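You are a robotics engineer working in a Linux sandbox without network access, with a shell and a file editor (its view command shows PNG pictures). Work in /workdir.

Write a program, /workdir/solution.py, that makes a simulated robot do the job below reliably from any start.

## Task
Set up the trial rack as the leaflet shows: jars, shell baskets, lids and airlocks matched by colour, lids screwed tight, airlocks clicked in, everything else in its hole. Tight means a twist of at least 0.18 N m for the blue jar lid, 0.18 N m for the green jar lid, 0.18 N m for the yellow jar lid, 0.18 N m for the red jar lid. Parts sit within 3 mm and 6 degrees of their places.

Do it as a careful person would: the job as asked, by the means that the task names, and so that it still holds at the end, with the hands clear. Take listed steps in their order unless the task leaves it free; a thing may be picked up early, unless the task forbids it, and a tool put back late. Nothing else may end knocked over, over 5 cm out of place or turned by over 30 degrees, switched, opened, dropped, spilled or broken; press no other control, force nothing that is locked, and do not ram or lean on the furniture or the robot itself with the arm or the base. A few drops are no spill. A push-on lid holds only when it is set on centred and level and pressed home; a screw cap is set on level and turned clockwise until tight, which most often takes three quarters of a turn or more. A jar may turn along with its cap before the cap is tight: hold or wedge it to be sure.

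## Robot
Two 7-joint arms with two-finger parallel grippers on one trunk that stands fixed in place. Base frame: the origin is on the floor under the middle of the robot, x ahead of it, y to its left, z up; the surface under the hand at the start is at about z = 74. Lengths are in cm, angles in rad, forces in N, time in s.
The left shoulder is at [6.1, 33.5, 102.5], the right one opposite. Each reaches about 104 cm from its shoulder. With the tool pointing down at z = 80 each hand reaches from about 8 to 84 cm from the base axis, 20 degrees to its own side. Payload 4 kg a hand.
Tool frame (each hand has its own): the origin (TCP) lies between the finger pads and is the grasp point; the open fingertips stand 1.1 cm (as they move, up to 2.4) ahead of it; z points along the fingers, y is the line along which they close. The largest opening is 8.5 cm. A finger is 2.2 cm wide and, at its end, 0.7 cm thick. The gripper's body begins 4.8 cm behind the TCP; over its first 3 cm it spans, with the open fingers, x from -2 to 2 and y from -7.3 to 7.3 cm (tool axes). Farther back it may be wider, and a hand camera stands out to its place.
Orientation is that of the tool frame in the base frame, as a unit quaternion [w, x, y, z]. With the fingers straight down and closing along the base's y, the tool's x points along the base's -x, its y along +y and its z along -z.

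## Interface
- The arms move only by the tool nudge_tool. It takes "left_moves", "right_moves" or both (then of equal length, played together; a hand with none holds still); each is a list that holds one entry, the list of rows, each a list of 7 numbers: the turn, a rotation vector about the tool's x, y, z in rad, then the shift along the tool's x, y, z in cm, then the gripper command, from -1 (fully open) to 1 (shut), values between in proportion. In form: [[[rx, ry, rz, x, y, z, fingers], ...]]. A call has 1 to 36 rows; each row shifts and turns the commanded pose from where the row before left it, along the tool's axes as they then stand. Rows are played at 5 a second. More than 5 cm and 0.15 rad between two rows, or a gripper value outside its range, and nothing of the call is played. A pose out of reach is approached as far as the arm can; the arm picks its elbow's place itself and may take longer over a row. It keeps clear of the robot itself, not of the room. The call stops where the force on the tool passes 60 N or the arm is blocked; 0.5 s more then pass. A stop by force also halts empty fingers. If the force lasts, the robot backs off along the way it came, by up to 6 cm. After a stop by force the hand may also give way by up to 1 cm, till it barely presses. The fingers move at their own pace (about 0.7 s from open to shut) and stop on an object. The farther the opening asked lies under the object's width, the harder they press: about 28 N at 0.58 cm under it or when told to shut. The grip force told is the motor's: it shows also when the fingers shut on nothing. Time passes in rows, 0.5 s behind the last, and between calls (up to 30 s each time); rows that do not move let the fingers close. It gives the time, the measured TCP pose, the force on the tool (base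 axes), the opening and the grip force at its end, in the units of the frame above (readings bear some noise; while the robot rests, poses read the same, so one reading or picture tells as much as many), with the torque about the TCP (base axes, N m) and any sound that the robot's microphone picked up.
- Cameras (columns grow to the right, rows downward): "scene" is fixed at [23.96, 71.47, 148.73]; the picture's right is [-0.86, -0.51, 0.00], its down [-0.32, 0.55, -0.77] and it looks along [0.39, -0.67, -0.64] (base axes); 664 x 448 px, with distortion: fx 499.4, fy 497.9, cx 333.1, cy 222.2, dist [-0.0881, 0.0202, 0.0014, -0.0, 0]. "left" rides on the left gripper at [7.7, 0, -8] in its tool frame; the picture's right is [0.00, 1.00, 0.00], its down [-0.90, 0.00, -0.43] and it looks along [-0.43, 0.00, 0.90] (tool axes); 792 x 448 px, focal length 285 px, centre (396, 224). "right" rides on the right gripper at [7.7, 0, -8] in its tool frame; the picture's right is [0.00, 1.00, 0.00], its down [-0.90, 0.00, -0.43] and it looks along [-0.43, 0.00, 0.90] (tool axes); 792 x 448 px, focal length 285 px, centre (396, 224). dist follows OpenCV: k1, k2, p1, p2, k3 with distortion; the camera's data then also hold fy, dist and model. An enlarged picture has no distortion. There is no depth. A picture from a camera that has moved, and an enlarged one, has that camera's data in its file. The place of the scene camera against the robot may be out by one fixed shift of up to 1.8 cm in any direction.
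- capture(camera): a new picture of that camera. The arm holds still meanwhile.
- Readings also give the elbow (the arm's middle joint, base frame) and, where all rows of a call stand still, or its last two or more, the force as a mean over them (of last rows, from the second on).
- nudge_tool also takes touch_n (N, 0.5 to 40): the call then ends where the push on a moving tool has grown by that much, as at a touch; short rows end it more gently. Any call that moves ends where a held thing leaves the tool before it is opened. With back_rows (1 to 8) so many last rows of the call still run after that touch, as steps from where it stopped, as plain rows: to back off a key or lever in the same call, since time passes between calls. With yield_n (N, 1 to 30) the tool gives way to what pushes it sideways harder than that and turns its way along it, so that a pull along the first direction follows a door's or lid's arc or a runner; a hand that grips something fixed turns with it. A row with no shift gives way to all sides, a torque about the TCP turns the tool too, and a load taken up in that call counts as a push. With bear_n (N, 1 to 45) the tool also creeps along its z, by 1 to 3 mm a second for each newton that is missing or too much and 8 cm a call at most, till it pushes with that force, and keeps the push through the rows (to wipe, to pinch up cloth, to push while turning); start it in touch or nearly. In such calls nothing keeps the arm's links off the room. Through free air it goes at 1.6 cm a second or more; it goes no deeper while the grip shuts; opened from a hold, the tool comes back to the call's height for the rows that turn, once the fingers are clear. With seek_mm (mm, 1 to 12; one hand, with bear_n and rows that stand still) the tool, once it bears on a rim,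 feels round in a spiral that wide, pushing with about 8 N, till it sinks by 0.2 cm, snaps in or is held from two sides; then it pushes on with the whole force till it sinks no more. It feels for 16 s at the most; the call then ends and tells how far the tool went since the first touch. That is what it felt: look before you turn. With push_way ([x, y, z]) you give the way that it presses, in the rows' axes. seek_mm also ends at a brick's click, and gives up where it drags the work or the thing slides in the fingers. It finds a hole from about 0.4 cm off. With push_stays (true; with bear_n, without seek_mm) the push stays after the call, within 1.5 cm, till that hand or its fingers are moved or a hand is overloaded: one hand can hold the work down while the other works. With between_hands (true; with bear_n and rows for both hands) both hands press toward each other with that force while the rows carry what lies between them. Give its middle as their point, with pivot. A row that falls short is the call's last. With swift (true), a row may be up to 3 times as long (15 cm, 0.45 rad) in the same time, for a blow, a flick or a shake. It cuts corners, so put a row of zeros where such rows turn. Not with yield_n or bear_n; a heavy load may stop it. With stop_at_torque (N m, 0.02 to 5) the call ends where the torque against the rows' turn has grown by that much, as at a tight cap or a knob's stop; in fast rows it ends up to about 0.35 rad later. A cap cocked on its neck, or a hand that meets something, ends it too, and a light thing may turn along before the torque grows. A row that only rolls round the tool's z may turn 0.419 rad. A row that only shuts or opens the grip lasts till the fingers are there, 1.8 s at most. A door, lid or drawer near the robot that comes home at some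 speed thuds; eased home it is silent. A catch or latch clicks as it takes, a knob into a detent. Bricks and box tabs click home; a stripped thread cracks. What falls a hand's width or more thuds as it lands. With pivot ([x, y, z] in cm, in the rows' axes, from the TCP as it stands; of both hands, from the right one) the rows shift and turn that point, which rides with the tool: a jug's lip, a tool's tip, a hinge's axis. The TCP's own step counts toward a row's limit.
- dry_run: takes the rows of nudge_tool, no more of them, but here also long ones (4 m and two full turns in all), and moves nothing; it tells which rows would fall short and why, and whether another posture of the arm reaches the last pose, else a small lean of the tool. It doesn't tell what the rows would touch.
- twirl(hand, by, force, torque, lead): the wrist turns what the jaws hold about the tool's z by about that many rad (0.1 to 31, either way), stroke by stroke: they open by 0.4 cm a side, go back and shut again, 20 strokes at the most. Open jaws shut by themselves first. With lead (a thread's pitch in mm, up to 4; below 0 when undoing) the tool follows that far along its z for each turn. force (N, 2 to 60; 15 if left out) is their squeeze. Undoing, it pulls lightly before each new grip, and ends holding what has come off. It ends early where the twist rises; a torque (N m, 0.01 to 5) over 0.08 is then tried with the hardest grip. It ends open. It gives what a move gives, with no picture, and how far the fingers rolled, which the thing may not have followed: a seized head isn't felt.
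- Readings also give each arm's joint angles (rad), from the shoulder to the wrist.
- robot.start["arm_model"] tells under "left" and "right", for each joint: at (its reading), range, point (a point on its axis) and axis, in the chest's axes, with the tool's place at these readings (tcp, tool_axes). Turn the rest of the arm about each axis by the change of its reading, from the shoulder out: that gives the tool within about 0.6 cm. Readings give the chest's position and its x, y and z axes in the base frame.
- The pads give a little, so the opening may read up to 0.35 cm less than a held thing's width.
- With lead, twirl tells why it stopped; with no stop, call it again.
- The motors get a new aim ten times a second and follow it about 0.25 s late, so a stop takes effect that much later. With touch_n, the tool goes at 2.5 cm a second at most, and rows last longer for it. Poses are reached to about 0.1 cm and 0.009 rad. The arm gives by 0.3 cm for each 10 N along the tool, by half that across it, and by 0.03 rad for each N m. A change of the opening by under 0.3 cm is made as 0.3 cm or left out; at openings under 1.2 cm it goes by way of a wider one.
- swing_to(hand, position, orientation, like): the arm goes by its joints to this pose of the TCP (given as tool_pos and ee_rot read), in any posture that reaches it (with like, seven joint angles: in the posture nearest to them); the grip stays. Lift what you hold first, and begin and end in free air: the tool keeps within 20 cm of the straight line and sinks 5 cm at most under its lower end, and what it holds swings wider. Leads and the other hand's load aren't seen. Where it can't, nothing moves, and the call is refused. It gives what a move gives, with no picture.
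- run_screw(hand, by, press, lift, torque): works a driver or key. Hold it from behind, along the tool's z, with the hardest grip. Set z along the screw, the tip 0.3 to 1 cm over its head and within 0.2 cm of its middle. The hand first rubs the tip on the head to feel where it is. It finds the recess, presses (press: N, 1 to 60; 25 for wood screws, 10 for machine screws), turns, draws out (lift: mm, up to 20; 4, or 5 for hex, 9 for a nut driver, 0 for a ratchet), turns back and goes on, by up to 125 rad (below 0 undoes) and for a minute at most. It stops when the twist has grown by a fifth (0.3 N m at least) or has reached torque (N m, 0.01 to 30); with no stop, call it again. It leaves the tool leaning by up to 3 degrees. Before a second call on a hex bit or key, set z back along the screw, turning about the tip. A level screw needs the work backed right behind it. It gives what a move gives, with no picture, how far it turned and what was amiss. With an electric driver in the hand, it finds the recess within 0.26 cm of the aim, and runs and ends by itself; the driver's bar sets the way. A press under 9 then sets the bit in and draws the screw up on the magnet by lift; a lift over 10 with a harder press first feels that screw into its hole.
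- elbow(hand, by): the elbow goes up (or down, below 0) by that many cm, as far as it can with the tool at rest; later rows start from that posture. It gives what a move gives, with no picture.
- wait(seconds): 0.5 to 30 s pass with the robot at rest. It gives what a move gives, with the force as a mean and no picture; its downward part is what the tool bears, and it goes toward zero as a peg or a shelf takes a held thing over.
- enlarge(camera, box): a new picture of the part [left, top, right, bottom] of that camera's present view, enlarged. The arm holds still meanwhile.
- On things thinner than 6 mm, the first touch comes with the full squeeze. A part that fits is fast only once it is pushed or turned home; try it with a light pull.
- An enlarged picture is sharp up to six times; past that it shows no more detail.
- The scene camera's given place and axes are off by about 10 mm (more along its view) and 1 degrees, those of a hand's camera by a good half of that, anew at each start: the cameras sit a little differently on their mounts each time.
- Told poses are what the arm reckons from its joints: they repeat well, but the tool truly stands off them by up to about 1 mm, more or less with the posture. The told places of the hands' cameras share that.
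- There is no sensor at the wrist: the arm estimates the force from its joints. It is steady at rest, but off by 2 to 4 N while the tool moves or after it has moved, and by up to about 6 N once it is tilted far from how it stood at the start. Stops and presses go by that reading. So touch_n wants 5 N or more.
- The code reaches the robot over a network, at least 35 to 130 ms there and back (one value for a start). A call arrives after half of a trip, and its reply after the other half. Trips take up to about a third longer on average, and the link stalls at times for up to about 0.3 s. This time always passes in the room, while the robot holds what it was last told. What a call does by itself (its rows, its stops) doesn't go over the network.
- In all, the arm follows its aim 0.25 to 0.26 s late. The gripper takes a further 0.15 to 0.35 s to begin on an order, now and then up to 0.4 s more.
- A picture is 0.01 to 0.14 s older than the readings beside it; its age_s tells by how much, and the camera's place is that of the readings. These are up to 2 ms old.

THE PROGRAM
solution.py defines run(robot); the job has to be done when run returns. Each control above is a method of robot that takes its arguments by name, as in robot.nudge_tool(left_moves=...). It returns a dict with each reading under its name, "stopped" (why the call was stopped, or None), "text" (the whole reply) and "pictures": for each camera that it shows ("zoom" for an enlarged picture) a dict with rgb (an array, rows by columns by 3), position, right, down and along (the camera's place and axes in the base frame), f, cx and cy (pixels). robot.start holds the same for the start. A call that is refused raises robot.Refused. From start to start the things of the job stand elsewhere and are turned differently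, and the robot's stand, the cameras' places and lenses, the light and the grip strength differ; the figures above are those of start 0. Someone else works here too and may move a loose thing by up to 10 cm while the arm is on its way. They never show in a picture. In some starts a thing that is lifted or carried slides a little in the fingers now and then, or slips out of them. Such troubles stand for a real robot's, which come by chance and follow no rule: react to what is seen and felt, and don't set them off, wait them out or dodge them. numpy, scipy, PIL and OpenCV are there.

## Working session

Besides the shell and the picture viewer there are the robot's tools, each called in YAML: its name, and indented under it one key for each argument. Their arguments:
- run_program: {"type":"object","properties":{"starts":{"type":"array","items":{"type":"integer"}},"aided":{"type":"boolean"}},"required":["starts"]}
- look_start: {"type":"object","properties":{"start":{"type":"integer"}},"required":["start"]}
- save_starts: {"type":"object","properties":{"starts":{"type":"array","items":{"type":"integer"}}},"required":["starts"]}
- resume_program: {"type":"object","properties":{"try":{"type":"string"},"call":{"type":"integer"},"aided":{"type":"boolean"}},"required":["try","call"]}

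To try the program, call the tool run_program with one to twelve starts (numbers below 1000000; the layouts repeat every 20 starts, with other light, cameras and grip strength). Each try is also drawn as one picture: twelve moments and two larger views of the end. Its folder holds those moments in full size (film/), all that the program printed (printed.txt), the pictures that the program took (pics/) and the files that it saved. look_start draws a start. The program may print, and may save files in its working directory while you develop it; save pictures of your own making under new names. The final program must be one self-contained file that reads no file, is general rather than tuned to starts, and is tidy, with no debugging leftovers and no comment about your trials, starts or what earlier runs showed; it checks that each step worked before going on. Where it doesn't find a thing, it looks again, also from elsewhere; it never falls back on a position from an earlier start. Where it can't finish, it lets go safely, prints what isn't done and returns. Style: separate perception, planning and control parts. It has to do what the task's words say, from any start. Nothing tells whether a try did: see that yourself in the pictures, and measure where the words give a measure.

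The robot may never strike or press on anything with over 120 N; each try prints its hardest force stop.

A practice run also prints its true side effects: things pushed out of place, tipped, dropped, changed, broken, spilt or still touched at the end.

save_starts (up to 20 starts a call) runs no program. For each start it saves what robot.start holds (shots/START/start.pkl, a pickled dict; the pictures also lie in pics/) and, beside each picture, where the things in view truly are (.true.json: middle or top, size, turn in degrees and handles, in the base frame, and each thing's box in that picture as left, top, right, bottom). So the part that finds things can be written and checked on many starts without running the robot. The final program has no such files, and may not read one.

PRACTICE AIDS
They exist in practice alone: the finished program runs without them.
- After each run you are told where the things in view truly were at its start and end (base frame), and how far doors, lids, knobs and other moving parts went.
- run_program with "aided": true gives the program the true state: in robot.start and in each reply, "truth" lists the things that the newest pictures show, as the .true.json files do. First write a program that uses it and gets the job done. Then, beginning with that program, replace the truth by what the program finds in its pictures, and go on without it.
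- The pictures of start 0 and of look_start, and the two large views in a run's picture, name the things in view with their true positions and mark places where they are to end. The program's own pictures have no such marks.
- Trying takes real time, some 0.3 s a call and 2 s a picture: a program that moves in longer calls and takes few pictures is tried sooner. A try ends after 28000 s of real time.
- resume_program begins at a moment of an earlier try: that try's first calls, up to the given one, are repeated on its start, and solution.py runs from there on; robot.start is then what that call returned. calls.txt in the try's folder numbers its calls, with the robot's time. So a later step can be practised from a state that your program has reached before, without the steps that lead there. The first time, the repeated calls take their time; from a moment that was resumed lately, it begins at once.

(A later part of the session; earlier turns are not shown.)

```bash
cd /workdir; cat src/50_planning.py
```

```text
# ======================================================================================================
# Planning
# ======================================================================================================

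AZIMUTHS = np.linspace(0, 2 * np.pi, 24, endpoint=False)
TRAVEL_FLOOR = Rack.BOARD + 11.0        # what travels stays over this height, and so over any loose part
HOVER = 2.0                             # a held part is measured this far over what takes it
RELEASE_GAP = 0.45                      # by which each finger leaves a part
IDLE_OPENING = 1.4
PARKS = {hand: pose([38, 48 * SIDE[hand], 106], tool_rot(2.0 * SIDE[hand])) for hand in HANDS}


@dataclass
class Berth:
    """Where a part is to come to rest, and how far it goes down after it first meets what takes it."""
    pose: np.ndarray
    lead_in: float = 0
    push: float = 0

    def correction(self, held):
        """The least motion that takes a part from its pose into the berth."""
        local = (inverse(self.pose) @ held.pose)[:3, :3]
        yaw = rotvec_of(turn(swing(local[:, 2], Z)) @ local)[2]
        if held.kind.likeness:
            pitch = 2 * np.pi / held.kind.likeness
            yaw = round(yaw / pitch) * pitch
        return spun(self.pose, [yaw])[0] @ inverse(held.pose)


@dataclass
class Load:
    """A part in a hand: its pose in the tool frame, and the grip."""
    part: Thing
    pose: np.ndarray
    grip: Grip

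    def at(self, tool):
        return self.part.at(tool @ self.pose)


@dataclass
class Pick:
    """A way to take up a part, and the tool's pose that will then bring it to its berth."""
    cost: float
    hand: str
    grip: Grip
    opening: float
    grasp: np.ndarray           # the tool's pose in the part's frame
    release: np.ndarray = None

    def hover(self, part):
        """The tool's pose over the part. From there it comes down as steeply as it can with the part between its pads."""
        tool = part.pose @ self.grasp
        way = unit(Z - tool[2, 1] * tool[:3, 1])
        height = max(apply(part.pose, part.model.skin)[:, 2].max() + 5.0, TRAVEL_FLOOR + 2.0)
        return shifted(tool, (height - tool[2, 3]) / way[2] * way)

    def lookout(self, part):
        """Beside the hover, where the camera sees more of the part's side."""
        hover = self.hover(part)
        return shifted(hover, 3.0 * hover[:3, 0] * [1, 1, 0])


@dataclass
class Move:
    part: Thing
    pick: Pick
    berth: Berth


@dataclass
class Screwing:
    """A way to turn a lid: the tool's poses along one clockwise stroke. An upright tool can leave strokes to the wrist."""
    pick: Pick
    stroke: np.ndarray
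    upright: bool


def tightness_cost(clearance):
    return np.where(clearance < 0.05, np.inf, np.interp(clearance, [0.05, 0.2, 0.4, 0.7], [5, 2, 0.6, 0]))


def grasps(grip, tilt):
    """Tool poses in a part's frame at each of the azimuths, leant about the line along which the fingers close."""
    rots = turn(np.outer(AZIMUTHS, Z)) @ turn(tilt * Y) @ TOOL_DOWN
    return pose(grip.height * Z - (Gripper.tip(grip.width) - grip.overlap) * rots[:, :, 2], rots)


class Planner:
    """Chooses grasps, viewpoints and routes that the arms can follow and that keep clear of the scene."""

    TILTS = np.radians([0, 10, -10, 20, -20, 30, -30, 40, -40, 50, -50, 62, -62, 75, -75, 90, -90, 105, -105, 120, -120, 135, -135])

    def __init__(self, scene, body):
        self.scene, self.body = scene, body

    # ---- room and reach

    def clearance(self, tools, skin, but=None):
        """For each tool pose, the room that is left around a set of points which ride with it."""
        points, spare = apply(tools, skin[0]), skin[1]
        room = points[..., 2] - Rack.TABLE + 0.25
        if self.scene.rack.pose is not None:
            local = apply(inverse(self.scene.rack.pose), points)
            room = np.minimum(room, box_distance(local, *Rack.BOARD_CORNERS) + 0.25)
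            room = np.minimum(room, np.minimum(34 - local[..., 0], 76 - np.abs(local[..., 1])))
        if self.scene.leaflet.pose is not None:
            room = np.minimum(room, self.scene.leaflet.model.distance(apply(inverse(self.scene.leaflet.pose), points)) - 0.4)
        low, high = points.min((0, 1)) - 3, points.max((0, 1)) + 3
        for solid in self.scene.solids(but):
            if box_distance(solid.middle, low, high) < solid.model.radius:
                near = np.all(np.abs(points - solid.middle) < solid.model.radius + 3, axis=-1)
                room[near] = np.minimum(room[near], solid.model.distance(apply(inverse(solid.pose), points[near])))
        return (room - spare).min(-1)

    def _way_clearance(self, tools, ways, skin, but):
        """The same, for poses that are reached from the given directions."""
        room = self.clearance(tools, skin, but)
        for distance in (1.3, 2.8, 4.5):
            open_ = room > 0
            if open_.any():
                room[open_] = np.minimum(room[open_], self.clearance(shifted(tools, distance * ways)[open_], skin, but))
        return room

    def _leeway(self, hand, postures):
        """For each posture, the room that the arm has to spare towards the other arm, and its wrist towards the trunk."""
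        arms, other = self.body.arms, other_hand(hand)
        own, others = arms[hand].skeleton(postures), arms[other].skeleton(self.body.joints[other][None])[0]
        between = np.linalg.norm(own[:, :, None] - others, axis=-1) - Kinematics.GIRTH[:, None] - Kinematics.GIRTH
        return np.minimum(between.min((1, 2)), np.linalg.norm(own[:, -1, :2], axis=1) - 24)

    def _reach_cost(self, hand, tools, wanted):
        cost = np.full(len(tools), np.inf)
        if wanted.any():
            postures, margin = self.body.arms[hand].solve(tools[wanted])
            margin = np.minimum(margin, 0.1 * self._leeway(hand, postures))
            cost[wanted] = np.where(margin < 0, np.inf, np.interp(margin, [0, 0.15, 0.4], [1.0, 0.3, 0]))
        return cost

    @staticmethod
    def _raised(tools, points, floor=TRAVEL_FLOOR):
        return shifted(tools, np.maximum(floor - apply(tools, points)[..., 2].min(-1), 0)[..., None] * Z)

    # ---- routes

    def route(self, hand, end, opening, load=None, start=None, joints=None):
        """Tool poses up, across and down to a pose, and the posture there; None if there is no such way."""
        start, joints = (self.body.tools[hand], self.body.joints[hand]) if start is None else (start, joints)
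        points, spare = Gripper.skin(round(opening, 1), round(opening, 1))
        if load:
            points = np.concatenate([points, apply(load.pose, load.part.model.skin)])
            spare = np.pad(spare, (0, len(points) - len(spare)))
        least_leeway = min(0, self._leeway(hand, joints[None])[0] - 1.5)
        for rider in [load.pose[:3, :3], TOOL_DOWN] if load else [TOOL_DOWN]:
            for across in level_lines(start, end, rider):
                for rise in (0, 2, 4.5, 7.5, 11):
                    top = self._raised(np.concatenate([[start], across]), points, TRAVEL_FLOOR + rise)
                    if self.clearance(top, (points, spare), load and load.part).min() > 1.0:
                        corners = [start, *top, end]
                        steps = [line(a, b, 4.5, 0.145) for a, b in zip(corners, corners[1:])]
                        path = np.concatenate([steps[0], top[:1], *steps[1:-1], top[-1:], steps[-1]])
                        postures = self.body.arms[hand].follow(joints, path)
                        if postures is not None and self._leeway(hand, postures).min() > least_leeway:
                            return path, postures[-1]
                        break
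        return None

    def within_reach(self, hand, tool):
        """The pose, or the nearest one that the arm can take in its preferred posture."""
        inward = unit((self.body.arms[hand].shoulder - tool[:3, 3]) * [1, 1, 0])
        tries = sorted(itertools.product(np.arange(0, 16, 2.0), np.arange(0, 0.9, 0.15)), key=lambda t: t[0] + 15 * t[1])
        tools = np.array([pose(tool[:3, 3] + shift * inward, turn(SIDE[hand] * yaw * Z) @ tool[:3, :3]) for shift, yaw in tries])
        return tools[np.argmax(self.body.arms[hand].solve(tools)[1] > 0.08)]

    def route_to_view(self, hand, target, wanted, elevation):
        """A route to where the hand's camera sees a point, as nearly as may be from the wanted level direction."""
        grid = np.array(list(itertools.product(np.radians([0, -20, 20, -40, 40, -65, 65, -90, 90, -130, 130]), (0, 0.2),
                                               (30, 37, 44), AZIMUTHS[::2], (0, 0.35))))
        aside, steeper, distance, yaw, lean = grid.T
        level = turn(np.outer(aside, Z)) @ unit(wanted * [1, 1, 0])
        eyes = target + distance[:, None] * (level * np.cos(elevation + steeper)[:, None] + np.outer(np.sin(elevation + steeper), Z))
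        rots = tool_rot(yaw, lean[:, None] * np.cross(Z, level))
        tools = pose(eyes - rots @ Gripper.CAMERA[:3, 3], rots)
        local = apply(inverse(tools @ Gripper.CAMERA), [target])[:, 0]
        right, down = local[:, :2].T / np.maximum(local[:, 2], 1)
        usable = (np.abs(right) < 0.95) & (down > -0.5) & (down < np.where(np.abs(right) > 0.7, 0.2, -0.05))
        yawing = np.arccos(np.clip(rots[:, :, 0] @ self.body.tools[hand][:3, 0], -1, 1))
        cost = np.abs(aside) + 1.5 * steeper + 0.02 * distance + 0.15 * yawing + 0.3 * lean
        cost += self._reach_cost(hand, tools, usable)
        for k in np.argsort(cost)[:25]:
            if np.isfinite(cost[k]) and self.clearance(tools[k:k + 1], Gripper.skin(1.4, 1.4))[0] > 1.5:
                found = self.route(hand, tools[k], self.body.asked[hand])
                if found:
                    return found[0]
        return None

    # ---- grasps

    def _release_cost(self, part, grip, tools):
        skin = Gripper.skin(round(grip.width + 2 * RELEASE_GAP, 1), grip.width)
        return tightness_cost(self._way_clearance(tools, Z, skin, part) + 0.15)

    def _over_berth(self, part, berth, tools):
        """The tool's poses when it brings the part in over the berth."""
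        lowest = apply(berth.pose, part.model.skin)[:, 2].min()
        return shifted(tools, max(TRAVEL_FLOOR - lowest, berth.lead_in + HOVER) * Z)

    def _picks_with(self, part, berth, grip, gap, tilt):
        frames, opening, count = grasps(grip, tilt), round(grip.width + 2 * gap, 1), len(AZIMUTHS)
        takes, releases = part.pose @ frames, berth.pose @ frames
        allowed = (np.abs(takes[:, 2, 1]) < 0.6) & (takes[:, 2, 2] < 0.2)
        if grip.quarters:
            allowed &= np.isin(np.arange(count), np.array(grip.quarters) * count // 4)
        points, spare = Gripper.skin(grip.width, grip.width)
        if not allowed.any() or part.model.distance(apply(frames[0], points[spare > 0])).min() < 0.2:
            return []
        take_cost = np.full(count, np.inf)
        ways = unit(Z - takes[:, 2:3, 1] * takes[:, :3, 1])
        take_cost[allowed] = tightness_cost(self._way_clearance(takes[allowed], ways[allowed], Gripper.skin(opening, grip.width), part))
        steps = np.arange(count) - np.arange(count)[:, None]
        paired = np.isfinite(take_cost)[:, None] & (steps % (count // (part.kind.likeness or count)) == 0)
        if not paired.any():
            return []
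        release_cost = np.full(count, np.inf)
        release_cost[paired.any(0)] = self._release_cost(part, grip, releases[paired.any(0)])
        lifted = shifted(takes, max(TRAVEL_FLOOR - apply(part.pose, part.model.skin)[:, 2].min(), 0) * Z)
        turning = np.arccos(np.clip(takes[:, :3, 0] @ releases[:, :3, 0].T, -1, 1))
        picks = []
        for hand in HANDS:
            taking = take_cost + self._reach_cost(hand, lifted, np.isfinite(take_cost) & np.isfinite(release_cost).any())
            releasing = release_cost + self._reach_cost(hand, self._over_berth(part, berth, releases),
                                                        np.isfinite(release_cost) & np.isfinite(taking).any())
            crossing = max(-SIDE[hand] * (part.middle[1] - self.scene.rack.pose[1, 3]), 0) / 15
            costs = np.where(paired, taking[:, None] + releasing + 0.12 * turning + crossing, np.inf)
            for a, b in zip(*np.unravel_index(np.argsort(costs, axis=None)[:3], costs.shape)):
                if np.isfinite(costs[a, b]):
                    picks.append(Pick(costs[a, b], hand, grip, opening, frames[a], releases[b]))
        return picks

    def picks(self, part, berth, limit=np.inf):
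        """Ways to take a part to a berth that cost less than the limit, the best first."""
        options = sorted(((grip.cost + narrow + 2.0 * abs(tilt) ** 1.2, grip, gap, tilt) for grip in part.kind.grips
                          for gap, narrow in ((0.8, 0), (0.45, 0.3)) for tilt in self.TILTS), key=lambda option: option[0])
        waiting = []
        for base, *option in options:
            while waiting and waiting[0].cost <= min(base, limit):
                yield waiting.pop(0)
            if base < limit:
                waiting += [replace(pick, cost=pick.cost + base) for pick in self._picks_with(part, berth, *option)]
                waiting.sort(key=lambda pick: pick.cost)
        yield from (pick for pick in waiting if pick.cost < limit)

    def can_follow(self, part, berth, pick):
        """Whether the arm gets through the whole of a pick from its present posture."""
        arm, take, hover = self.body.arms[pick.hand], part.pose @ pick.grasp, pick.hover(part)
        coming = self.route(pick.hand, pick.lookout(part), pick.opening)
        postures = coming and arm.follow(coming[1], [hover, *line(hover, take)])
        if postures is None:
            return False
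        load, over = Load(part, inverse(pick.grasp), pick.grip), shifted(pick.release, (berth.lead_in + HOVER) * Z)
        carrying = self.route(pick.hand, over, pick.grip.width, load, take, postures[-1])
        return bool(carrying) and arm.follow(carrying[1], line(over, pick.release)) is not None

    def route_to_berth(self, hand, load, berth):
        """A route that ends with the load hovering over its berth."""
        ways = load.part.kind.likeness or len(AZIMUTHS)
        tools = spun(berth.pose, np.arange(ways) * 2 * np.pi / ways) @ inverse(load.pose)
        overs = shifted(tools, (berth.lead_in + HOVER) * Z)
        cost = self._release_cost(load.part, load.grip, tools)
        cost += 0.12 * np.arccos(np.clip(tools[:, :3, 0] @ self.body.tools[hand][:3, 0], -1, 1))
        cost += np.minimum(self._reach_cost(hand, self._over_berth(load.part, berth, tools), np.isfinite(cost)), 3)
        for k in np.argsort(cost)[:np.isfinite(cost).sum()]:
            found = self.route(hand, overs[k], load.grip.width, load)
            if found and self.body.arms[hand].follow(found[1], line(overs[k], tools[k])) is not None:
                return found[0]
        return None

    def resting_places(self, part, near):
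        """Berths on free spots of the board, standing and lying; the nearer to a point, the sooner."""
        grid = np.array(list(itertools.product(np.arange(-16, 4.1, 2), np.arange(-36, 36.1, 2), [Rack.BOARD - Rack.TOP])))
        spots = apply(self.scene.rack.pose, grid)
        room = np.full(len(spots), 9.0)
        for solid in self.scene.solids(part):
            outline = apply(solid.pose, solid.model.skin)
            room = np.minimum(room, np.linalg.norm((spots[:, None] - outline)[..., :2], axis=-1).min(1))
        room[Rack.floor(grid) == 0] = 0
        merit = np.where(room > part.model.radius + 1, room - 0.06 * np.linalg.norm(spots - near, axis=1), -np.inf)
        rots = [] if part.kind in (AIRLOCK, FUNNEL) else [np.eye(3)]
        rots += [turn(yaw * Z) @ turn(np.pi / 2 * Y) for yaw in np.radians([180, 135, 225, 90, 270])]
        for _ in range(3):
            if np.isfinite(merit.max()):
                spot = spots[merit.argmax()]
                merit[np.linalg.norm(spots - spot, axis=1) < 16] = -np.inf
                for rot in rots:
                    foot = spot - rot @ part.model.middle * [1, 1, 0]
                    yield Berth(pose(foot - (part.model.skin @ rot[2]).min() * Z, rot))

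    def berth(self, part):
        return Berth(self.scene.seat(part), part.kind.entry - part.kind.seat, part.kind.push)

    def best_move(self, part, berth, limit=np.inf):
        picks = itertools.islice(self.picks(part, berth, limit), 15)
        return next((Move(part, pick, berth) for pick in picks if self.can_follow(part, berth, pick)), None)

    def detour(self, part):
        """A move to a resting place, if possible to one from which the part can go on to its seat."""
        best, best_cost = None, np.inf
        for rest in self.resting_places(part, part.middle):
            move = self.best_move(part, rest, best_cost)
            if move:
                onward = self.best_move(part.at(rest.pose), self.berth(part), min(best_cost - move.pick.cost, 20))
                cost = move.pick.cost + (onward.pick.cost if onward else 20)
                if cost < best_cost:
                    best, best_cost = move, cost
        return best

    def next_move(self, parts):
        """The easiest move of one of the parts to its seat; else one to a resting place, of a part or of its neighbour."""
        best = None
        for part in parts:
            best = self.best_move(part, self.berth(part), best.pick.cost if best else 7) or best
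            if best and best.pick.cost < 1:
                break
        neighbours = [other for other in self.scene.located() if other not in parts and not self.scene.is_engaged(other)
                      and any(np.linalg.norm(other.middle - part.middle) < 9 for part in parts)]
        return best or next(filter(None, map(self.detour, parts + neighbours)), None)

    def screwings(self, lid):
        """Ways to screw a lid down, the best first."""
        grip, count = LID.grips[0], len(AZIMUTHS)
        opening = round(grip.width + 2 * RELEASE_GAP, 1)
        for tilt in np.radians([0, 6, -6, 10, -10, 15, -15, 22, -22]):
            frames, found = grasps(grip, tilt), []
            clear = self.clearance(shifted(lid.pose @ frames, -0.6 * Z), Gripper.skin(opening, grip.width), lid) > 0.05
            for hand in HANDS:
                cost = self._reach_cost(hand, shifted(lid.pose @ frames, 3.5 * Z), clear)
                for first in range(count):
                    stroke = (first - np.arange(9 if tilt == 0 else 7)) % count
                    if np.isfinite(cost[stroke]).all():
                        crossing = -0.02 * SIDE[hand] * (lid.pose[1, 3] - self.scene.rack.pose[1, 3])
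                        yawing = 0.1 * angle_between((lid.pose @ frames[first])[:3, 0], self.body.tools[hand][:3, 0])
                        pick = Pick(cost[stroke].max() + crossing + yawing, hand, grip, opening, frames[first])
                        found.append(Screwing(pick, frames[stroke], tilt == 0 and clear.all()))
            for screwing in sorted(found, key=lambda screwing: screwing.pick.cost)[:4]:
                coming = self.route(screwing.pick.hand, screwing.pick.lookout(lid), opening)
                if coming and self.body.arms[screwing.pick.hand].follow(coming[1], lid.pose @ screwing.stroke) is not None:
                    yield screwing
```

```bash
cd /workdir; cat src/60_control.py
```

```text
# ======================================================================================================
# Control
# ======================================================================================================

class Mishap(Exception):
    """A step did not go as planned."""


class Body:
    """The arms and their cameras: turns tool poses into the robot's calls, and keeps the newest readings."""

    MAX_ROWS = 36
    PICTURE = np.array([792, 448])

    def __init__(self, robot):
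        self.robot = robot
        self.arms = {hand: Kinematics(hand, robot.start) for hand in HANDS}
        self.tools, self.joints, self.openings = {}, {}, {}
        self.snaps = 0
        self._note(robot.start)
        self.asked = dict(self.openings)

    def _note(self, reply):
        self.snaps += "snap" in reply["text"]
        for hand in HANDS:
            rot = Rotation.from_quat(np.roll(reply[f"{hand}_ee_rot"], -1)).as_matrix()
            self.tools[hand] = pose(reply[f"{hand}_tool_pos"], rot)
            self.joints[hand], self.openings[hand] = np.array(reply[f"{hand}_joint angles"]), reply[f"{hand}_opening"]
        return reply

    def play(self, hand, path, opening=None, **manner):
        """Takes the tool through poses, one a row, unless the call is stopped. Gives the last reply."""
        self.asked[hand] = self.asked[hand] if opening is None else opening
        steps = inverse(np.concatenate([[self.tools[hand]], path[:-1]])) @ path
        fingers = np.clip(1 - 2 * self.asked[hand] / Gripper.MAX_OPENING, -1, 1)
        rows = np.c_[rotvec_of(steps[:, :3, :3]), steps[:, :3, 3], np.full(len(steps), fingers)]
        for batch in np.array_split(rows, 1 + (len(rows) - 1) // self.MAX_ROWS):
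            reply = self._note(self.robot.nudge_tool(**{f"{hand}_moves": [batch.tolist()]}, **manner))
            if reply["stopped"]:
                break
        return reply

    def travel(self, hand, path, opening=None, **manner):
        """Follows a path that should be free."""
        reply = self.play(hand, path, opening, **manner)
        if reply["stopped"] or np.linalg.norm((self.tools[hand] - path[-1])[:3, 3]) > 1.0:
            raise Mishap(f"the {hand} hand did not get through ({reply['stopped'] or 'it fell short'})")

    def line_to(self, hand, end, step=3.5):
        return line(self.tools[hand], end, step)

    def rise(self, hand, by):
        return self.play(hand, self.line_to(hand, shifted(self.tools[hand], by * Z), 2.0))

    def stay(self, hand, opening=None, rows=1, **manner):
        return self.play(hand, np.tile(self.tools[hand], (rows, 1, 1)), opening, **manner)

    def swing(self, hand, end):
        """Takes the arm by its joints to a pose, in its preferred posture."""
        quaternion = np.roll(Rotation.from_matrix(end[:3, :3]).as_quat(), 1)
        try:
            self._note(self.robot.swing_to(hand=hand, position=end[:3, 3].tolist(), orientation=quaternion.tolist(),
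                                           like=self.arms[hand].solve(end)[0][0].tolist()))
        except self.robot.Refused:
            self.play(hand, self.line_to(hand, end))

    def twirl(self, hand, by, torque):
        return self._note(self.robot.twirl(hand=hand, by=by, force=15, torque=torque, lead=float(np.copysign(10 * THREAD_PITCH, by))))

    def picture(self, hand, target=None):
        """All that a hand's camera sees, or an enlarged picture of what is around a point."""
        if target is None:
            return self.robot.capture(camera=hand)["pictures"][hand]
        local = apply(inverse(self.tools[hand] @ Gripper.CAMERA), [target])[0]
        half = self.PICTURE / 2 / np.clip(local[2] / Gripper.FOCAL / 0.045, 1.2, 5)
        centre = np.clip(local[:2] / local[2] * Gripper.FOCAL + self.PICTURE / 2, half, self.PICTURE - half)
        box = np.r_[centre - half, centre + half].round().astype(int).tolist()
        return self.robot.enlarge(camera=hand, box=box)["pictures"]["zoom"]

    def hulls(self, hand):
        """Sets of points around those parts of the robot that a hand's camera may see."""
        other = other_hand(hand)
        blocks = [apply(self.tools[each], Gripper.fingers(self.openings[each]).reshape(-1, 8, 3)) for each in HANDS]
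        blocks.append(apply(self.tools[other], Gripper.body().reshape(-1, 8, 3)))
        elbow, wrist = self.arms[other].forward(self.joints[other][None])[1][0, [3, 5]]
        blocks.append(np.linspace(elbow, wrist, 6)[:, None] + np.array(list(itertools.product((-4.5, 4.5), repeat=3))))
        return np.concatenate(blocks)

    def holds_something(self, hand):
        return self.asked[hand] == 0 and self.openings[hand] > 0.2


class Lookout:
    """Takes the cameras round the table, and keeps the scene up to date."""

    # Places of the left tool (x, y, yaw and pitch in degrees); the right one takes their mirror images.
    FIRST_LOOKS = ((47, 20, 10, 10), (58, 10, 10, 15), (36, 30, 20, 0))                    # in the base frame
    ROUNDS = (((-12, 18, 5, 0), (-1, 19, 10, 15), (-3, 40, 25, 5), (-18, 38, 60, -10), (-4, 28, 100, -25), (0, 20, 175, -10)),
              ((-20, 6, 20, 0), (-24, 28, 80, -5), (-12, 54, 70, 0), (4, 50, 40, 5), (8, 36, 150, -5), (2, 4, 90, 0)))

    def __init__(self, scene, body, planner):
        self.scene, self.body, self.planner = scene, body, planner
        self.balances, self.mounts = {}, {hand: np.eye(4) for hand in HANDS}

    def park(self, hand):
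        """Takes an empty hand out of the way, and its arm into the preferred posture."""
        found = self.planner.route(hand, PARKS[hand], max(self.body.asked[hand], IDLE_OPENING))
        if found:
            self.body.play(hand, found[0], IDLE_OPENING)
        if np.abs(self.body.joints[hand] - self.body.arms[hand].solve(PARKS[hand])[0][0]).max() > 0.45:
            self.body.rise(hand, max(PARKS[hand][2, 3] + 2 - self.body.tools[hand][2, 3], 0))
            self.body.swing(hand, PARKS[hand])

    def view(self, hand, target=None):
        view = View(hand, self.body.picture(hand, target), self.balances[hand], self.mounts[hand], self.body.hulls(hand))
        self.body.tools[hand] = view.tool
        return view

    def _tour(self, hand, origin, stations, balance=False):
        """Views from stations about a point; the first two may set the camera's colour balance."""
        shots = []
        for x, y, yaw, pitch in stations:
            rot = tool_rot(SIDE[hand] * np.radians(yaw)) @ turn(-np.radians(pitch) * Y)
            station = self.planner.within_reach(hand, pose(origin * [1, 1, 0] + [x, SIDE[hand] * y, 101], rot))
            found = self.planner.route(hand, station, IDLE_OPENING)
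            if found:
                self.body.play(hand, found[0], IDLE_OPENING)
            shots.append((self.body.picture(hand), self.body.hulls(hand)))
        self.park(hand)
        if balance:
            self.balances[hand] = wood_balance([picture["rgb"] for picture, _ in shots[:2]])
        return [View(hand, picture, self.balances[hand], self.mounts[hand], hulls) for picture, hulls in shots]

    def _round(self, stations, balance=False):
        return [view for hand in HANDS for view in self._tour(hand, self.scene.rack.pose[:3, 3], stations, balance)]

    def find_rack(self):
        """Finds the rack, and by it how the cameras sit. Gives the views that were taken of it."""
        scene, views = self.scene, []
        for station in self.FIRST_LOOKS:
            views += [view for hand in HANDS for view in self._tour(hand, np.zeros(3), [station], balance=not views)]
            rough = find_rack(scene.rack, views, scene.rng)
            if rough is not None:
                scene.set_rack(rough)
                near_views = self._round(self.ROUNDS[0], balance=True)
                place, mounts, sightings = calibrate(scene.rack, near_views, scene.rng)
                if sightings >= 2:
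                    self.mounts = mounts
                    scene.set_rack(place)
                    return near_views
        return None

    def survey(self, views=None):
        """Checks what is known and searches for the rest; looks from other places too if something is still missing."""
        views = views or self._round(self.ROUNDS[0])
        self.scene.update(views)
        if not self.scene.is_complete():
            self.scene.update(views + self._round(self.ROUNDS[1]))

    def post(self, hand, target, beside):
        """Sends an idle hand to watch a point in line with the other hand's pads. Tells whether it got there."""
        across = beside[:3, 1] * np.copysign(1, beside[1, 1] * SIDE[hand] - 0.3 * beside[0, 1])
        path = self.planner.route_to_view(hand, target, unit(across - 0.3 * X), 0.7)
        if path is None:
            return False
        try:
            self.body.travel(hand, path)
        except Mishap:
            self.park(hand)
            return False
        return True

    def close_views(self, hand, target, watched, blockers):
        """The working hand's view and, if the other hand watches, its enlarged view; both set right by the rack."""
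        views = [self.view(hand)] + ([self.view(other_hand(hand), target)] if watched else [])
        return [anchored(view, self.scene.rack, blockers) for view in views]


class Handler:
    """Takes up parts and sets them down, one hand at a time."""

    TOUCH, FIRM = 6.0, 14.0
    TAPS = ((0.15, 0), (-0.15, 0), (0.08, 0.18), (-0.08, -0.18), (-0.08, 0.18), (0.08, -0.18), (0.3, 0), (-0.3, 0))

    def __init__(self, scene, body, planner, lookout):
        self.scene, self.body, self.planner, self.lookout = scene, body, planner, lookout
        self.hand, self.load, self.watched = HANDS[0], None, False

    # ---- taking up

    def _reach(self, part, pick):
        """Brings the open fingers round a part, after a last look at it and at the loose parts near it."""
        scene, body, hand = self.scene, self.body, pick.hand
        self.hand = hand
        found = self.planner.route(hand, pick.lookout(part), pick.opening)
        if not found:
            raise Mishap(f"there is no way to the {part.name}")
        body.travel(hand, found[0], pick.opening)
        view = self.lookout.view(hand)
        lost = scene.revise([view], [other for other in scene.located() if other is not part and not scene.is_engaged(other)
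                                     and np.linalg.norm(other.middle - part.middle) < 18])
        axis = part.pose[:3, 2]
        doubt = spread(0.3, 0.002, 0.03, 0.06) if axis[2] > 0.999 else spread(0.3, 0.03, 0.1, 0.06)
        if not scene.refit(part, [view], doubt) or angle_between(axis, part.pose[:3, 2]) > 0.4 or lost:
            raise Mishap(f"the {(lost + [part])[0].name} is not where it was")
        hover = pick.hover(part)
        body.travel(hand, body.line_to(hand, hover))
        if body.play(hand, body.line_to(hand, part.pose @ pick.grasp, 0.48), touch_n=self.TOUCH + 2)["stopped"]:
            part.lose()
            raise Mishap(f"the fingers met something on their way to the {part.name}")

    def take(self, part, pick):
        self._reach(part, pick)
        self.body.stay(self.hand, 0)
        if abs(self.body.openings[self.hand] - pick.grip.width + 0.1) > 0.35:
            self.body.stay(self.hand, pick.opening)
            part.lose()
            raise Mishap(f"the fingers did not get hold of the {part.name}")
        self.load, part.pose = Load(part, inverse(pick.grasp), pick.grip), None
        self.scene.handled.add(part)
        self.scene.fastened.discard(part)

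    # ---- setting down

    def _carry(self, path, **manner):
        self.body.travel(self.hand, path, **manner)
        self._check_hold()

    def _check_hold(self):
        if not self.body.holds_something(self.hand):
            raise Mishap(f"the {self.load.part.name} slipped out of the fingers")

    def _bring(self, berth):
        """Carries the load over a berth; where it has to fit in there, the other hand comes to watch."""
        self.dismiss_watcher()
        path = self.planner.route_to_berth(self.hand, self.load, berth)
        if path is None:
            raise Mishap(f"there is no way to set the {self.load.part.name} down")
        self._carry(path)
        if berth.lead_in:
            tool = self.body.tools[self.hand]
            self.watched = self.lookout.post(other_hand(self.hand), self.load.at(tool).pose[:3, 3], tool)

    def _measure(self):
        """Looks how the load sits in the fingers, and gives it at its true pose."""
        self._check_hold()
        held, solids = self.load.at(self.body.tools[self.hand]), self.scene.solids()
        own, *others = self.lookout.close_views(self.hand, held.pose[:3, 3], self.watched, solids + [held])
        place, support = fit_held(self.load.at(own.tool), own.tool, [own.variant(own.all_labels), *others], solids, self.scene.rng)
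        if support > 0.5:
            self.load.pose = inverse(own.tool) @ place
        return self.load.at(own.tool)

    def _line_up(self, berth):
        """Sets the load exactly over its berth, and gives the tool's pose that will seat it."""
        for _ in range(5):
            goal = berth.correction(self._measure()) @ self.body.tools[self.hand]
            over = shifted(goal, (berth.lead_in + HOVER) * Z)
            error = twist_between(self.body.tools[self.hand], over, 0 * X)
            size = max(np.linalg.norm(error[:2]), abs(error[2]) / 2, 8 * np.linalg.norm(error[3:]))
            if size > 1.5:
                self._bring(berth)
                continue
            self._carry(self.body.line_to(self.hand, over))
            if size < 0.35:
                return goal
        raise Mishap(f"the {self.load.part.name} could not be lined up")

    def _touch(self, goal):
        """Goes down till the load meets something; gives how far the tool then is over its goal."""
        self.body.play(self.hand, self.body.line_to(self.hand, shifted(goal, -1.5 * Z), 0.3), touch_n=self.TOUCH)
        self._check_hold()
        return self.body.tools[self.hand][2, 3] - goal[2, 3]

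    def _bear(self, goal, force, **manner):
        """Presses straight down and eases off again; gives how far the tool then is over its goal."""
        down = (self.body.tools[self.hand][:3, :3].T @ -Z).tolist()
        self.body.stay(self.hand, rows=6, bear_n=force, push_way=down, **manner)
        self.body.stay(self.hand, rows=4, bear_n=self.TOUCH - 1, push_way=down)
        self._check_hold()
        return self.body.tools[self.hand][2, 3] - goal[2, 3]

    def _click_in(self, goal, force):
        snaps = self.body.snaps
        for extra in (0, 5):
            if self.body.snaps == snaps:
                self._bear(goal, force + extra)

    def _tap_round(self, goal, berth, gap):
        """Touches down here and there about the goal, till the load sinks in. Gives the gap that is left."""
        for offset in self.TAPS:
            if gap < berth.lead_in / 2:
                break
            aim, height = shifted(goal, berth.pose[:3, :2] @ offset), max(gap, berth.lead_in) + 0.4
            self.body.rise(self.hand, height - gap)
            self._carry(self.body.line_to(self.hand, shifted(aim, height * Z)))
            gap = self._touch(aim)
        return gap

    def _insert(self, goal, berth, attempt):
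        """Lowers the load and pushes it home; tells whether it went in. On a rim it taps or feels round, by turns."""
        snaps, gap = self.body.snaps, self._touch(goal)
        if attempt > 0 and berth.lead_in / 2 < gap < berth.lead_in + 0.6:
            gap = self._tap_round(goal, berth, gap) if attempt % 2 else self._bear(goal, self.FIRM, seek_mm=3)
        went_in = -0.7 < gap < berth.lead_in / 2
        if went_in and berth.push and self.body.snaps == snaps:
            self._click_in(goal, berth.push)
        elif went_in and gap > 0.2:
            self._bear(goal, self.FIRM)
        if berth.push and self.body.snaps > snaps:
            self.scene.fastened.add(self.load.part)
            return True
        return went_in

    def _let_go(self, berth):
        """Opens the fingers, lifts them off and looks whether the part has stayed."""
        part, grip = self.load.part, self.load.grip
        part.pose, self.load = self.load.at(self.body.tools[self.hand]).pose, None
        self.body.stay(self.hand, grip.width + 2 * RELEASE_GAP)
        part.pose = berth.correction(part) @ part.pose
        self._leave(part)

    def _leave(self, part):
        top = apply(part.pose, part.model.skin)[:, 2].max()
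        self.body.rise(self.hand, top + 5.0 - self.body.tools[self.hand][2, 3])
        views = self.lookout.close_views(self.hand, part.middle, self.watched, self.scene.solids())
        if not self.scene.refit(part, views, spread(0.2, 0.03, 0.3, 0.05)):
            raise Mishap(f"the {part.name} did not stay where it was put")

    def place(self, berth):
        self._bring(berth)
        for attempt in range(6):
            goal = self._line_up(berth)
            if self._insert(goal, berth, attempt) if berth.lead_in else self._touch(goal) < 1.0:
                return self._let_go(berth)
            self._carry(self.body.line_to(self.hand, shifted(goal, (berth.lead_in + HOVER) * Z), 1.5))
        raise Mishap(f"the {self.load.part.name} did not go in")

    def press_home(self, part, pick):
        """Grips a part that is in line with its seat but not home, and pushes it down."""
        berth, snaps = self.planner.berth(part), self.body.snaps
        gap = self.scene.height_over_seat(part)
        self.take(part, pick)
        goal = shifted(self.body.tools[self.hand], -gap * Z)
        if berth.push:
            self._click_in(goal, berth.push)
        else:
            self._bear(goal, self.FIRM)
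        if self.body.snaps > snaps:
            self.scene.fastened.add(part)
        self._let_go(berth)

    # ---- screwing

    def _twirl(self):
        """Lets the wrist turn the lid, till the twist rises twice running."""
        stops = 0
        for _ in range(5):
            stops = stops + 1 if "torque asked for" in self.body.twirl(self.hand, 12, LID_TORQUE)["text"] else 0
            if stops == 2:
                return True
        return False

    def _stroke(self, lid, screwing):
        """Turns the lid stroke by stroke with a leaning tool, till the twist rises, and does so at once in the next stroke."""
        body, hand, stopped = self.body, self.hand, False
        for _ in range(14):
            frames = lid.pose @ screwing.stroke
            frames = shifted(frames, -np.outer(np.arange(len(frames)), Z) * THREAD_PITCH / len(AZIMUTHS))
            body.stay(hand, 0)
            path = np.concatenate([line(a, b, roll=0.05) for a, b in zip(frames, frames[1:])])
            stopped, stopped_before = body.play(hand, path, stop_at_torque=LID_TORQUE)["stopped"], stopped
            body.stay(hand, screwing.pick.opening)
            reached = np.argmin(np.linalg.norm(frames[:, :3, 0] - body.tools[hand][:3, 0], axis=1))
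            lid.pose = shifted(lid.pose, (frames[reached] - frames[0])[2, 3] * Z)
            if stopped and stopped_before and reached <= 1:
                return True
            back = lid.pose @ screwing.stroke[reached::-1]
            body.travel(hand, np.concatenate([line(a, b) for a, b in zip([body.tools[hand], *back], back)]))
        return False

    def screw_down(self, lid, screwing):
        """Turns a lid till it is tight; that counts only at the end of its thread."""
        self._reach(lid, screwing.pick)
        start = self.body.tools[self.hand][2, 3]
        lid_pose = lid.pose
        tight = self._twirl() if screwing.upright else self._stroke(lid, screwing)
        lid.pose = shifted(lid_pose, (self.body.tools[self.hand][2, 3] - start) * Z)
        self.body.stay(self.hand, screwing.pick.opening)
        self._leave(lid)
        if tight and self.scene.height_over_seat(lid) < LID_TIGHT_SEAT - LID.seat + 0.2:
            self.scene.fastened.add(lid)

    # ---- leaving off

    def dismiss_watcher(self):
        if self.watched:
            self.watched = False
            self.lookout.park(other_hand(self.hand))

    def withdraw(self):
        self.dismiss_watcher()
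        self.lookout.park(self.hand)

    def recover(self):
        """After a mishap: sets down what is still held, frees the fingers and withdraws."""
        body, hand = self.body, self.hand
        if self.load:
            body.stay(hand, rows=4)
            held = self.load.at(body.tools[hand])
            self.load.part.last_pose = held.pose
            for rest in self.planner.resting_places(held, held.middle):
                if self.load and body.holds_something(hand):
                    with contextlib.suppress(Mishap):
                        self.place(rest)
        if self.load and body.holds_something(hand):
            self.dismiss_watcher()
            body.play(hand, body.line_to(hand, shifted(body.tools[hand], -25 * Z), 0.5), touch_n=self.TOUCH)
            body.stay(hand, body.openings[hand] + 2 * RELEASE_GAP)
        self.load = None
        body.rise(hand, max(98 - body.tools[hand][2, 3], 0))
        for each in (other_hand(hand), hand):
            self.lookout.park(each)
        self.watched = False
```

```bash
cd /workdir; cat src/70_job.py; cat tools/dev.py; cat tools/cases.py; ls runs | tail -30
```

```text
# ======================================================================================================
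# The job
# ======================================================================================================

class Job:
    """Works through the leaflet's steps. What is to be done next always follows from the scene as it was last seen."""

    MAX_ATTEMPTS = 7

    def __init__(self, robot):
        self.scene, self.body = Scene(np.random.default_rng(0)), Body(robot)
        self.planner = Planner(self.scene, self.body)
        self.lookout = Lookout(self.scene, self.body, self.planner)
        self.handler = Handler(self.scene, self.body, self.planner, self.lookout)
        self.attempts = Counter()

    def undone(self):
        return [part for part in self.scene.parts if not self.scene.is_done(part)]

    def due(self):
        """The parts of the first step that can still be worked on."""
        undone = self.undone()
        open_parts = [part for part in undone if self.attempts[part] < self.MAX_ATTEMPTS and self.scene.below(part) not in undone]
        return next(filter(None, ([part for part in open_parts if part.kind in step] for step in STEPS)), [])

    def _tighten(self, lid):
        self.attempts[lid] += 1
        screwing = next(self.planner.screwings(lid), None)
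        if screwing:
            self.handler.screw_down(lid, screwing)

    def _press(self, part):
        self.attempts[part] += 1
        move = self.planner.best_move(part, self.planner.berth(part))
        if move:
            self.handler.press_home(part, move.pick)

    def _transfer(self, parts):
        move = self.planner.next_move(parts)
        self.attempts.update([move.part] if move and move.part in parts else parts)
        if not move:
            raise Mishap(f"there is no way to take up the {parts[0].name}")
        self.handler.take(move.part, move.pick)
        self.handler.place(move.berth)

    def advance(self, parts):
        """Does one piece of work on one of the parts."""
        engaged = next(filter(self.scene.is_engaged, parts), None)
        located = [part for part in parts if part.pose is not None]
        if engaged and engaged.kind is LID and self.scene.is_seated(engaged):
            self._tighten(engaged)
        elif engaged:
            self._press(engaged)
        elif located:
            self._transfer(located)
        else:
            self.attempts.update(3 * parts)
            raise Mishap(f"the {parts[0].name} is not to be seen")
        self.handler.withdraw()

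    def work(self):
        for hand in HANDS:
            self.lookout.park(hand)
        views = self.lookout.find_rack()
        if not views:
            print("The rack was not found.")
            return
        self.lookout.survey(views)
        while self.due():
            try:
                self.advance(self.due())
                if not self.due():
                    self.lookout.survey()
            except Mishap as mishap:
                print(f"Looking again: {mishap}.")
                self.handler.recover()
                self.lookout.survey()


def run(robot):
    job = Job(robot)
    try:
        job.work()
    except robot.Refused as refusal:
        print(f"Stopping, since a call was refused: {refusal}")
        job.handler.recover()
    undone = [part.name for part in job.undone()]
    print("Not done: " + ", ".join(undone) + "." if undone else "The trial rack is set up.")
# ---- development logging (never part of the final program)
import pickle as _pickle, time as _time
np.set_printoptions(precision=2,suppress=True,linewidth=200)
_G=globals(); _S={'t':0,'n':0,'pics':0,'truth':{}}
_TN={'funnel':'small pink funnel','bottle':'small vinegar bottle','marker':'batch marker','cup':'dosing cup'}
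def _tname(p): return _TN.get(p.name) or f"{p.colour} "+{'jar':'trial jar','basket':'shell basket','lid':'jar lid','airlock':'airlock'}[p.kind.name]
_f=open('dev.txt','w')
def _p(*a):
    print(f"[{_S['n']} {_S['t']:.0f}s]",*a,file=_f,flush=True)
def _tr(p):
    t=_S['truth'].get(_tname(p))
    return f" truth{np.array(t['centre'])} tilt{t['tilt']} yaw{t['yaw']}" if t else ''
def _desc(p):
    return f"{p.name} "+('None' if p.pose is None else f"{p.middle} tilt{np.degrees(angle_between(p.pose[:3,2],Z)):.1f} yaw{np.degrees(rotvec_of(p.pose[:3,:3])[2]):.0f}")+_tr(p)
class _Robot:
    def __init__(s,r): s._r=r; s.start=r.start; s.Refused=r.Refused
    def __getattr__(s,name):
        def call(**kw):
            r=getattr(s._r,name)(**kw); _S['n']+=1; _S['t']=r.get('time_s',_S['t'])
            if 'truth' in r: _S['truth']={t['name']:t for t in r['truth']}
            for p in r.get('pictures',{}).values(): p['index']=_S['pics']; _S['pics']+=1
            extra=[l for l in r['text'].split('\n') if l and not l.startswith(('left_','right_','chest','time_s','left joints','right joints'))]
            opts={k:v for k,v in kw.items() if not k.endswith('_moves') and k not in('like','orientation','position','push_way')}
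            if name not in('capture','enlarge') and (extra or set(opts)-{'touch_n','hand'}):
                h=kw.get('hand') or ('left' if 'left_moves' in kw else 'right')
                _p('  call',name,h,opts,r[h+'_tool_pos'],'F',r[h+'_ft_force'],'T',r[h+'_torque'],'o',r[h+'_opening'],['touch' if 'force on the tool changed' in e else e[:150] for e in extra])
            return r
        return call
def _wrap(owner,name,after=None,before=None):
    fn=owner[name] if isinstance(owner,dict) else getattr(owner,name)
    def w(*a,**k):
        pre=before(*a,**k) if before else None
        t=_time.process_time()
        try: r=fn(*a,**k)
        except Mishap as m:
            if not getattr(m,'told',0): _p('MISHAP',m); m.told=1
            raise
        _S['dt']=_time.process_time()-t
        if after: after(r,pre,*a,**k)
        return r
    if isinstance(owner,dict): owner[name]=w
    else: setattr(owner,name,w)
def _dump(tag,obj): _pickle.dump(obj,open(f"{tag}_{_S['n']}.pkl",'wb'))
def _state(sc): return dict(rack=sc.rack.pose,leaflet=sc.leaflet.pose,parts={p.name:p.pose for p in sc.parts},handled=[p.name for p in sc.handled])
_wrap(_G,'anchored',lambda r,pre,view,rack,b:_p('  anchor',view.hand,'none' if r is view else (twist_between(rack.pose,r.camera@inverse(view.camera)@rack.pose,0*X)*[1,1,1,57,57,57])))
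_wrap(_G,'fit_held',lambda r,pre,th,tool,views,b,rng:_p('  held',len(views),'sup %.2f'%r[1],'in tool',twist_between(inverse(tool)@th.pose,inverse(tool)@r[0],th.model.middle)*[1,1,1,57,57,57],_desc(th.at(r[0]))))
_wrap(_G,'calibrate',lambda r,pre,*a:_p('calibrate',r[0][:3,3],r[2],{h:twist_between(np.eye(4),m,0*X)*[1,1,1,57,57,57] for h,m in r[1].items()}))
def _refit_pre(sc,part,views,doubt): return part.pose
def _refit(r,pre,sc,part,views,doubt):
    place,ev=fit_edges(part.at(pre if part.pose is None else part.pose),views,sc.solids(part),doubt,(8,5,3,2,2) if part.pose is None else (2,))
    _p('  refit',len(views),'sup %.2f n%d share %.2f'%(ev.support,ev.expected,colour_share(part.at(place),views,sc.solids(part))),twist_between(pre,place,part.model.middle)*[1,1,1,57,57,57],_desc(part),'over %.2f'%sc.height_over_seat(part))
_wrap(Scene,'refit',_refit,_refit_pre)
_wrap(Scene,'revise',lambda r,pre,*a:r and _p('  LOST',[p.name+_tr(p) for p in r]))
_wrap(Scene,'update',lambda r,pre,sc,views:_p('update %.0fs'%_S['dt'],len(views),'missing',[p.name for p in sc.parts if p.pose is None],'found',[_desc(p) for p in sc.parts if p.pose is not None and p.name in pre and (len(pre)<20 or p.pose[2,2]<.999)]),lambda sc,views:[p.name for p in sc.parts if p.pose is None])
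_wrap(Planner,'next_move',lambda r,pre,pl,parts:_p('MOVE %.1fs'%_S['dt'],r and (_desc(r.part),r.pick.hand,'cost %.1f tilt %.0f'%(r.pick.cost,np.degrees(np.arccos(np.clip(-r.pick.grasp[2,2],-1,1)))),r.pick.grip.height,r.pick.opening,'seat' if r.berth.lead_in else f'REST {r.berth.pose[:3,3]} {r.berth.pose[:3,2]}')))
_wrap(Handler,'_touch',lambda r,pre,h,goal:_p('  touch gap %.2f'%r))
_wrap(Handler,'_bear',lambda r,pre,h,goal,f,**k:_p('  bear',f,k,'gap %.2f'%r))
_wrap(Handler,'take',lambda r,pre,h,part,pick:_p('  took',h.body.openings[h.hand]))
_wrap(Handler,'screw_down',lambda r,pre,h,lid,s:_p('SCREWED',lid.name,s.upright,lid in h.scene.fastened))
_wrap(Handler,'press_home',before=lambda h,part,pick:_p('PRESS',part.name))
_wrap(Lookout,'post',lambda r,pre,*a:r or _p('  NO WATCHER'))
_wrap(View,'__init__',lambda r,pre,v,hand,picture,balance,*a:v.__dict__.update(pic_no=picture['index'],balance=balance))
_cases=[]
def _case(kind,views,**kw):
    _cases.append(dict(kind=kind,n=_S['n'],views=[(v.pic_no,v.hand,v.balance,v.camera,v.tool,v.hulls.astype('f4')) for v in views],state=_state(_S['job'].scene),truth=_S['truth'],**kw))
_wrap(_G,'fit_held',before=lambda th,tool,views,b,rng:_case('held',views,part=th.name,pose=th.pose,tool=tool))
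_wrap(Scene,'refit',before=lambda sc,part,views,doubt:_case('refit',views,part=part.name,doubt=doubt))
_wrap(Scene,'update',before=lambda sc,views:_case('update',views))
_wrap(Job,'__init__',lambda r,pre,job,robot:_S.update(job=job))
def _checkpoint(job,parts):
    _dump('state',dict(_state(job.scene),fastened=[p.name for p in job.scene.fastened],mounts=job.lookout.mounts,balances=job.lookout.balances,attempts={p.name:n for p,n in job.attempts.items()},arm_model=job.body.robot.start['arm_model']))
    _pickle.dump(_cases,open('cases.pkl','wb'))
_wrap(Job,'advance',before=_checkpoint)
def _restore(robot,file):
    st=_pickle.load(open(file,'rb')); robot.start=dict(robot.start)
    robot.start['arm_model']=st.get('arm_model') or _pickle.load(open('/workdir/shots/0/start.pkl','rb'))['arm_model']
    job=Job(robot); sc=job.scene; sc.set_rack(st['rack']); sc.leaflet.pose=st['leaflet']
    for p in sc.parts:
        p.pose=st['parts'][p.name]
        if p.name in st['handled']: sc.handled.add(p)
        if p.name in st.get('fastened',st.get('tight')): sc.fastened.add(p)
    job.lookout.mounts,job.lookout.balances=st['mounts'],st['balances']; job.body.asked={h:1.4 for h in HANDS}
    return job
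_run=run
def run(robot):
    try:
        if robot.start['time_s']>1: resumed(_Robot(robot))
        else: _run(_Robot(robot))
    finally:
        _p('END cpu %.0f'%_time.process_time()); _pickle.dump(_cases,open('cases.pkl','wb'))
"""offline access to cases.pkl of a run"""
import sys,glob,json,pickle,os
sys.path.insert(0,'/workdir/tools')
from lib import *
import lib
np.set_printoptions(precision=2,suppress=True,linewidth=200)
_TN={'funnel':'small pink funnel','bottle':'small vinegar bottle','marker':'batch marker','cup':'dosing cup'}
def tname(p): return _TN.get(p.name) or f"{p.colour} "+{'jar':'trial jar','basket':'shell basket','lid':'jar lid','airlock':'airlock'}[p.kind.name]
class Run:
    def __init__(s,d):
        s.d=d if d.startswith('/') else '/workdir/runs/'+d
        s.cases=pickle.load(open(s.d+'/cases.pkl','rb'))
        fs=sorted(glob.glob(s.d+'/pics/*.png'),key=lambda f:(int(os.path.basename(f).split('_')[0]),f))
        s.files=[f for f in fs if not os.path.basename(f).startswith('000_')]
    def view(s,t):
        index,hand,balance,camera,tool,hulls=t
        f=s.files[index]; j=json.load(open(f[:-4]+'.json'))
        pic=dict(j,rgb=cv2.imread(f)[...,::-1])
        axes=np.array([pic["right"],pic["down"],pic["along"]]).T
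        told=pose(pic["position"],Rotation.from_matrix(axes).as_matrix())
        mount=inverse(tool@Gripper.CAMERA)@camera
        v=View(hand,pic,balance,mount,hulls.astype(float))
        v.camera,v.tool,v.file=camera,tool,f
        return v
    def load(s,c):
        sc=Scene(np.random.default_rng(0)); st=c['state']; sc.set_rack(st['rack']); sc.leaflet.pose=st['leaflet']
        for p in sc.parts:
            p.pose=st['parts'][p.name]
            if p.name in st['handled']: sc.handled.add(p)
        part=next((p for p in sc.parts if p.name==c.get('part')),None)
        return sc,part,[s.view(t) for t in c['views']]
    def at(s,n,kind=None): return next(c for c in s.cases if c['n']==n and kind in(None,c['kind']))
PAL=np.array([[150,110,70],[0,60,255],[0,200,0],[255,255,0],[255,0,0],[255,100,220],[255,130,0],[130,70,0],[170,170,170],[255,255,255],[0,0,0],[255,150,150],[60,0,70]],np.uint8)
def crop(view,things,point,half=70,scale=4,labels=True,blockers=()):
    c=view.project(point).round().astype(int)
    H,W=view.rgb.shape[:2]
    x0,y0=np.clip(c[0]-half,0,max(W-2*half,0)),np.clip(c[1]-half,0,max(H-2*half,0))
    out=[]
    for k,im in enumerate([view.rgb,view.rgb]+[PAL[view.labels]]*labels):
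        im=cv2.resize(im[y0:y0+2*half,x0:x0+2*half],None,fx=scale,fy=scale,interpolation=cv2.INTER_CUBIC if k<2 else cv2.INTER_NEAREST)
        if k:
          for th,col in zip(things,[(0,255,255),(255,0,255),(0,255,0)]*9):
            e=visible_edges(th,view.variant(view.all_labels),blockers,glass=True)
            for p in view.project(e.points): cv2.circle(im,tuple((((p-[x0,y0])+0.5)*scale).round().astype(int).tolist()),1,col,-1)
        out.append(im)
    return np.hstack(out)
def save(name,rows):
    w=max(r.shape[1] for r in rows)
    cv2.imwrite(name,np.vstack([np.pad(r,((0,0),(0,w-r.shape[1]),(0,0))) for r in rows])[...,::-1])
009_start33
009_start34
009_start35
009_start36
009_start37
009_start38
009_start39
010_start0
011_start0
011_start4
012_start0
013_start1
013_start12
013_start13
013_start16
013_start3
013_start7
015_start42
016_start65
016_start66
016_start67
016_start68
016_start69
016_start70
016_start71
016_start74
016_start75
016_start77
016_start78
016_start79
```

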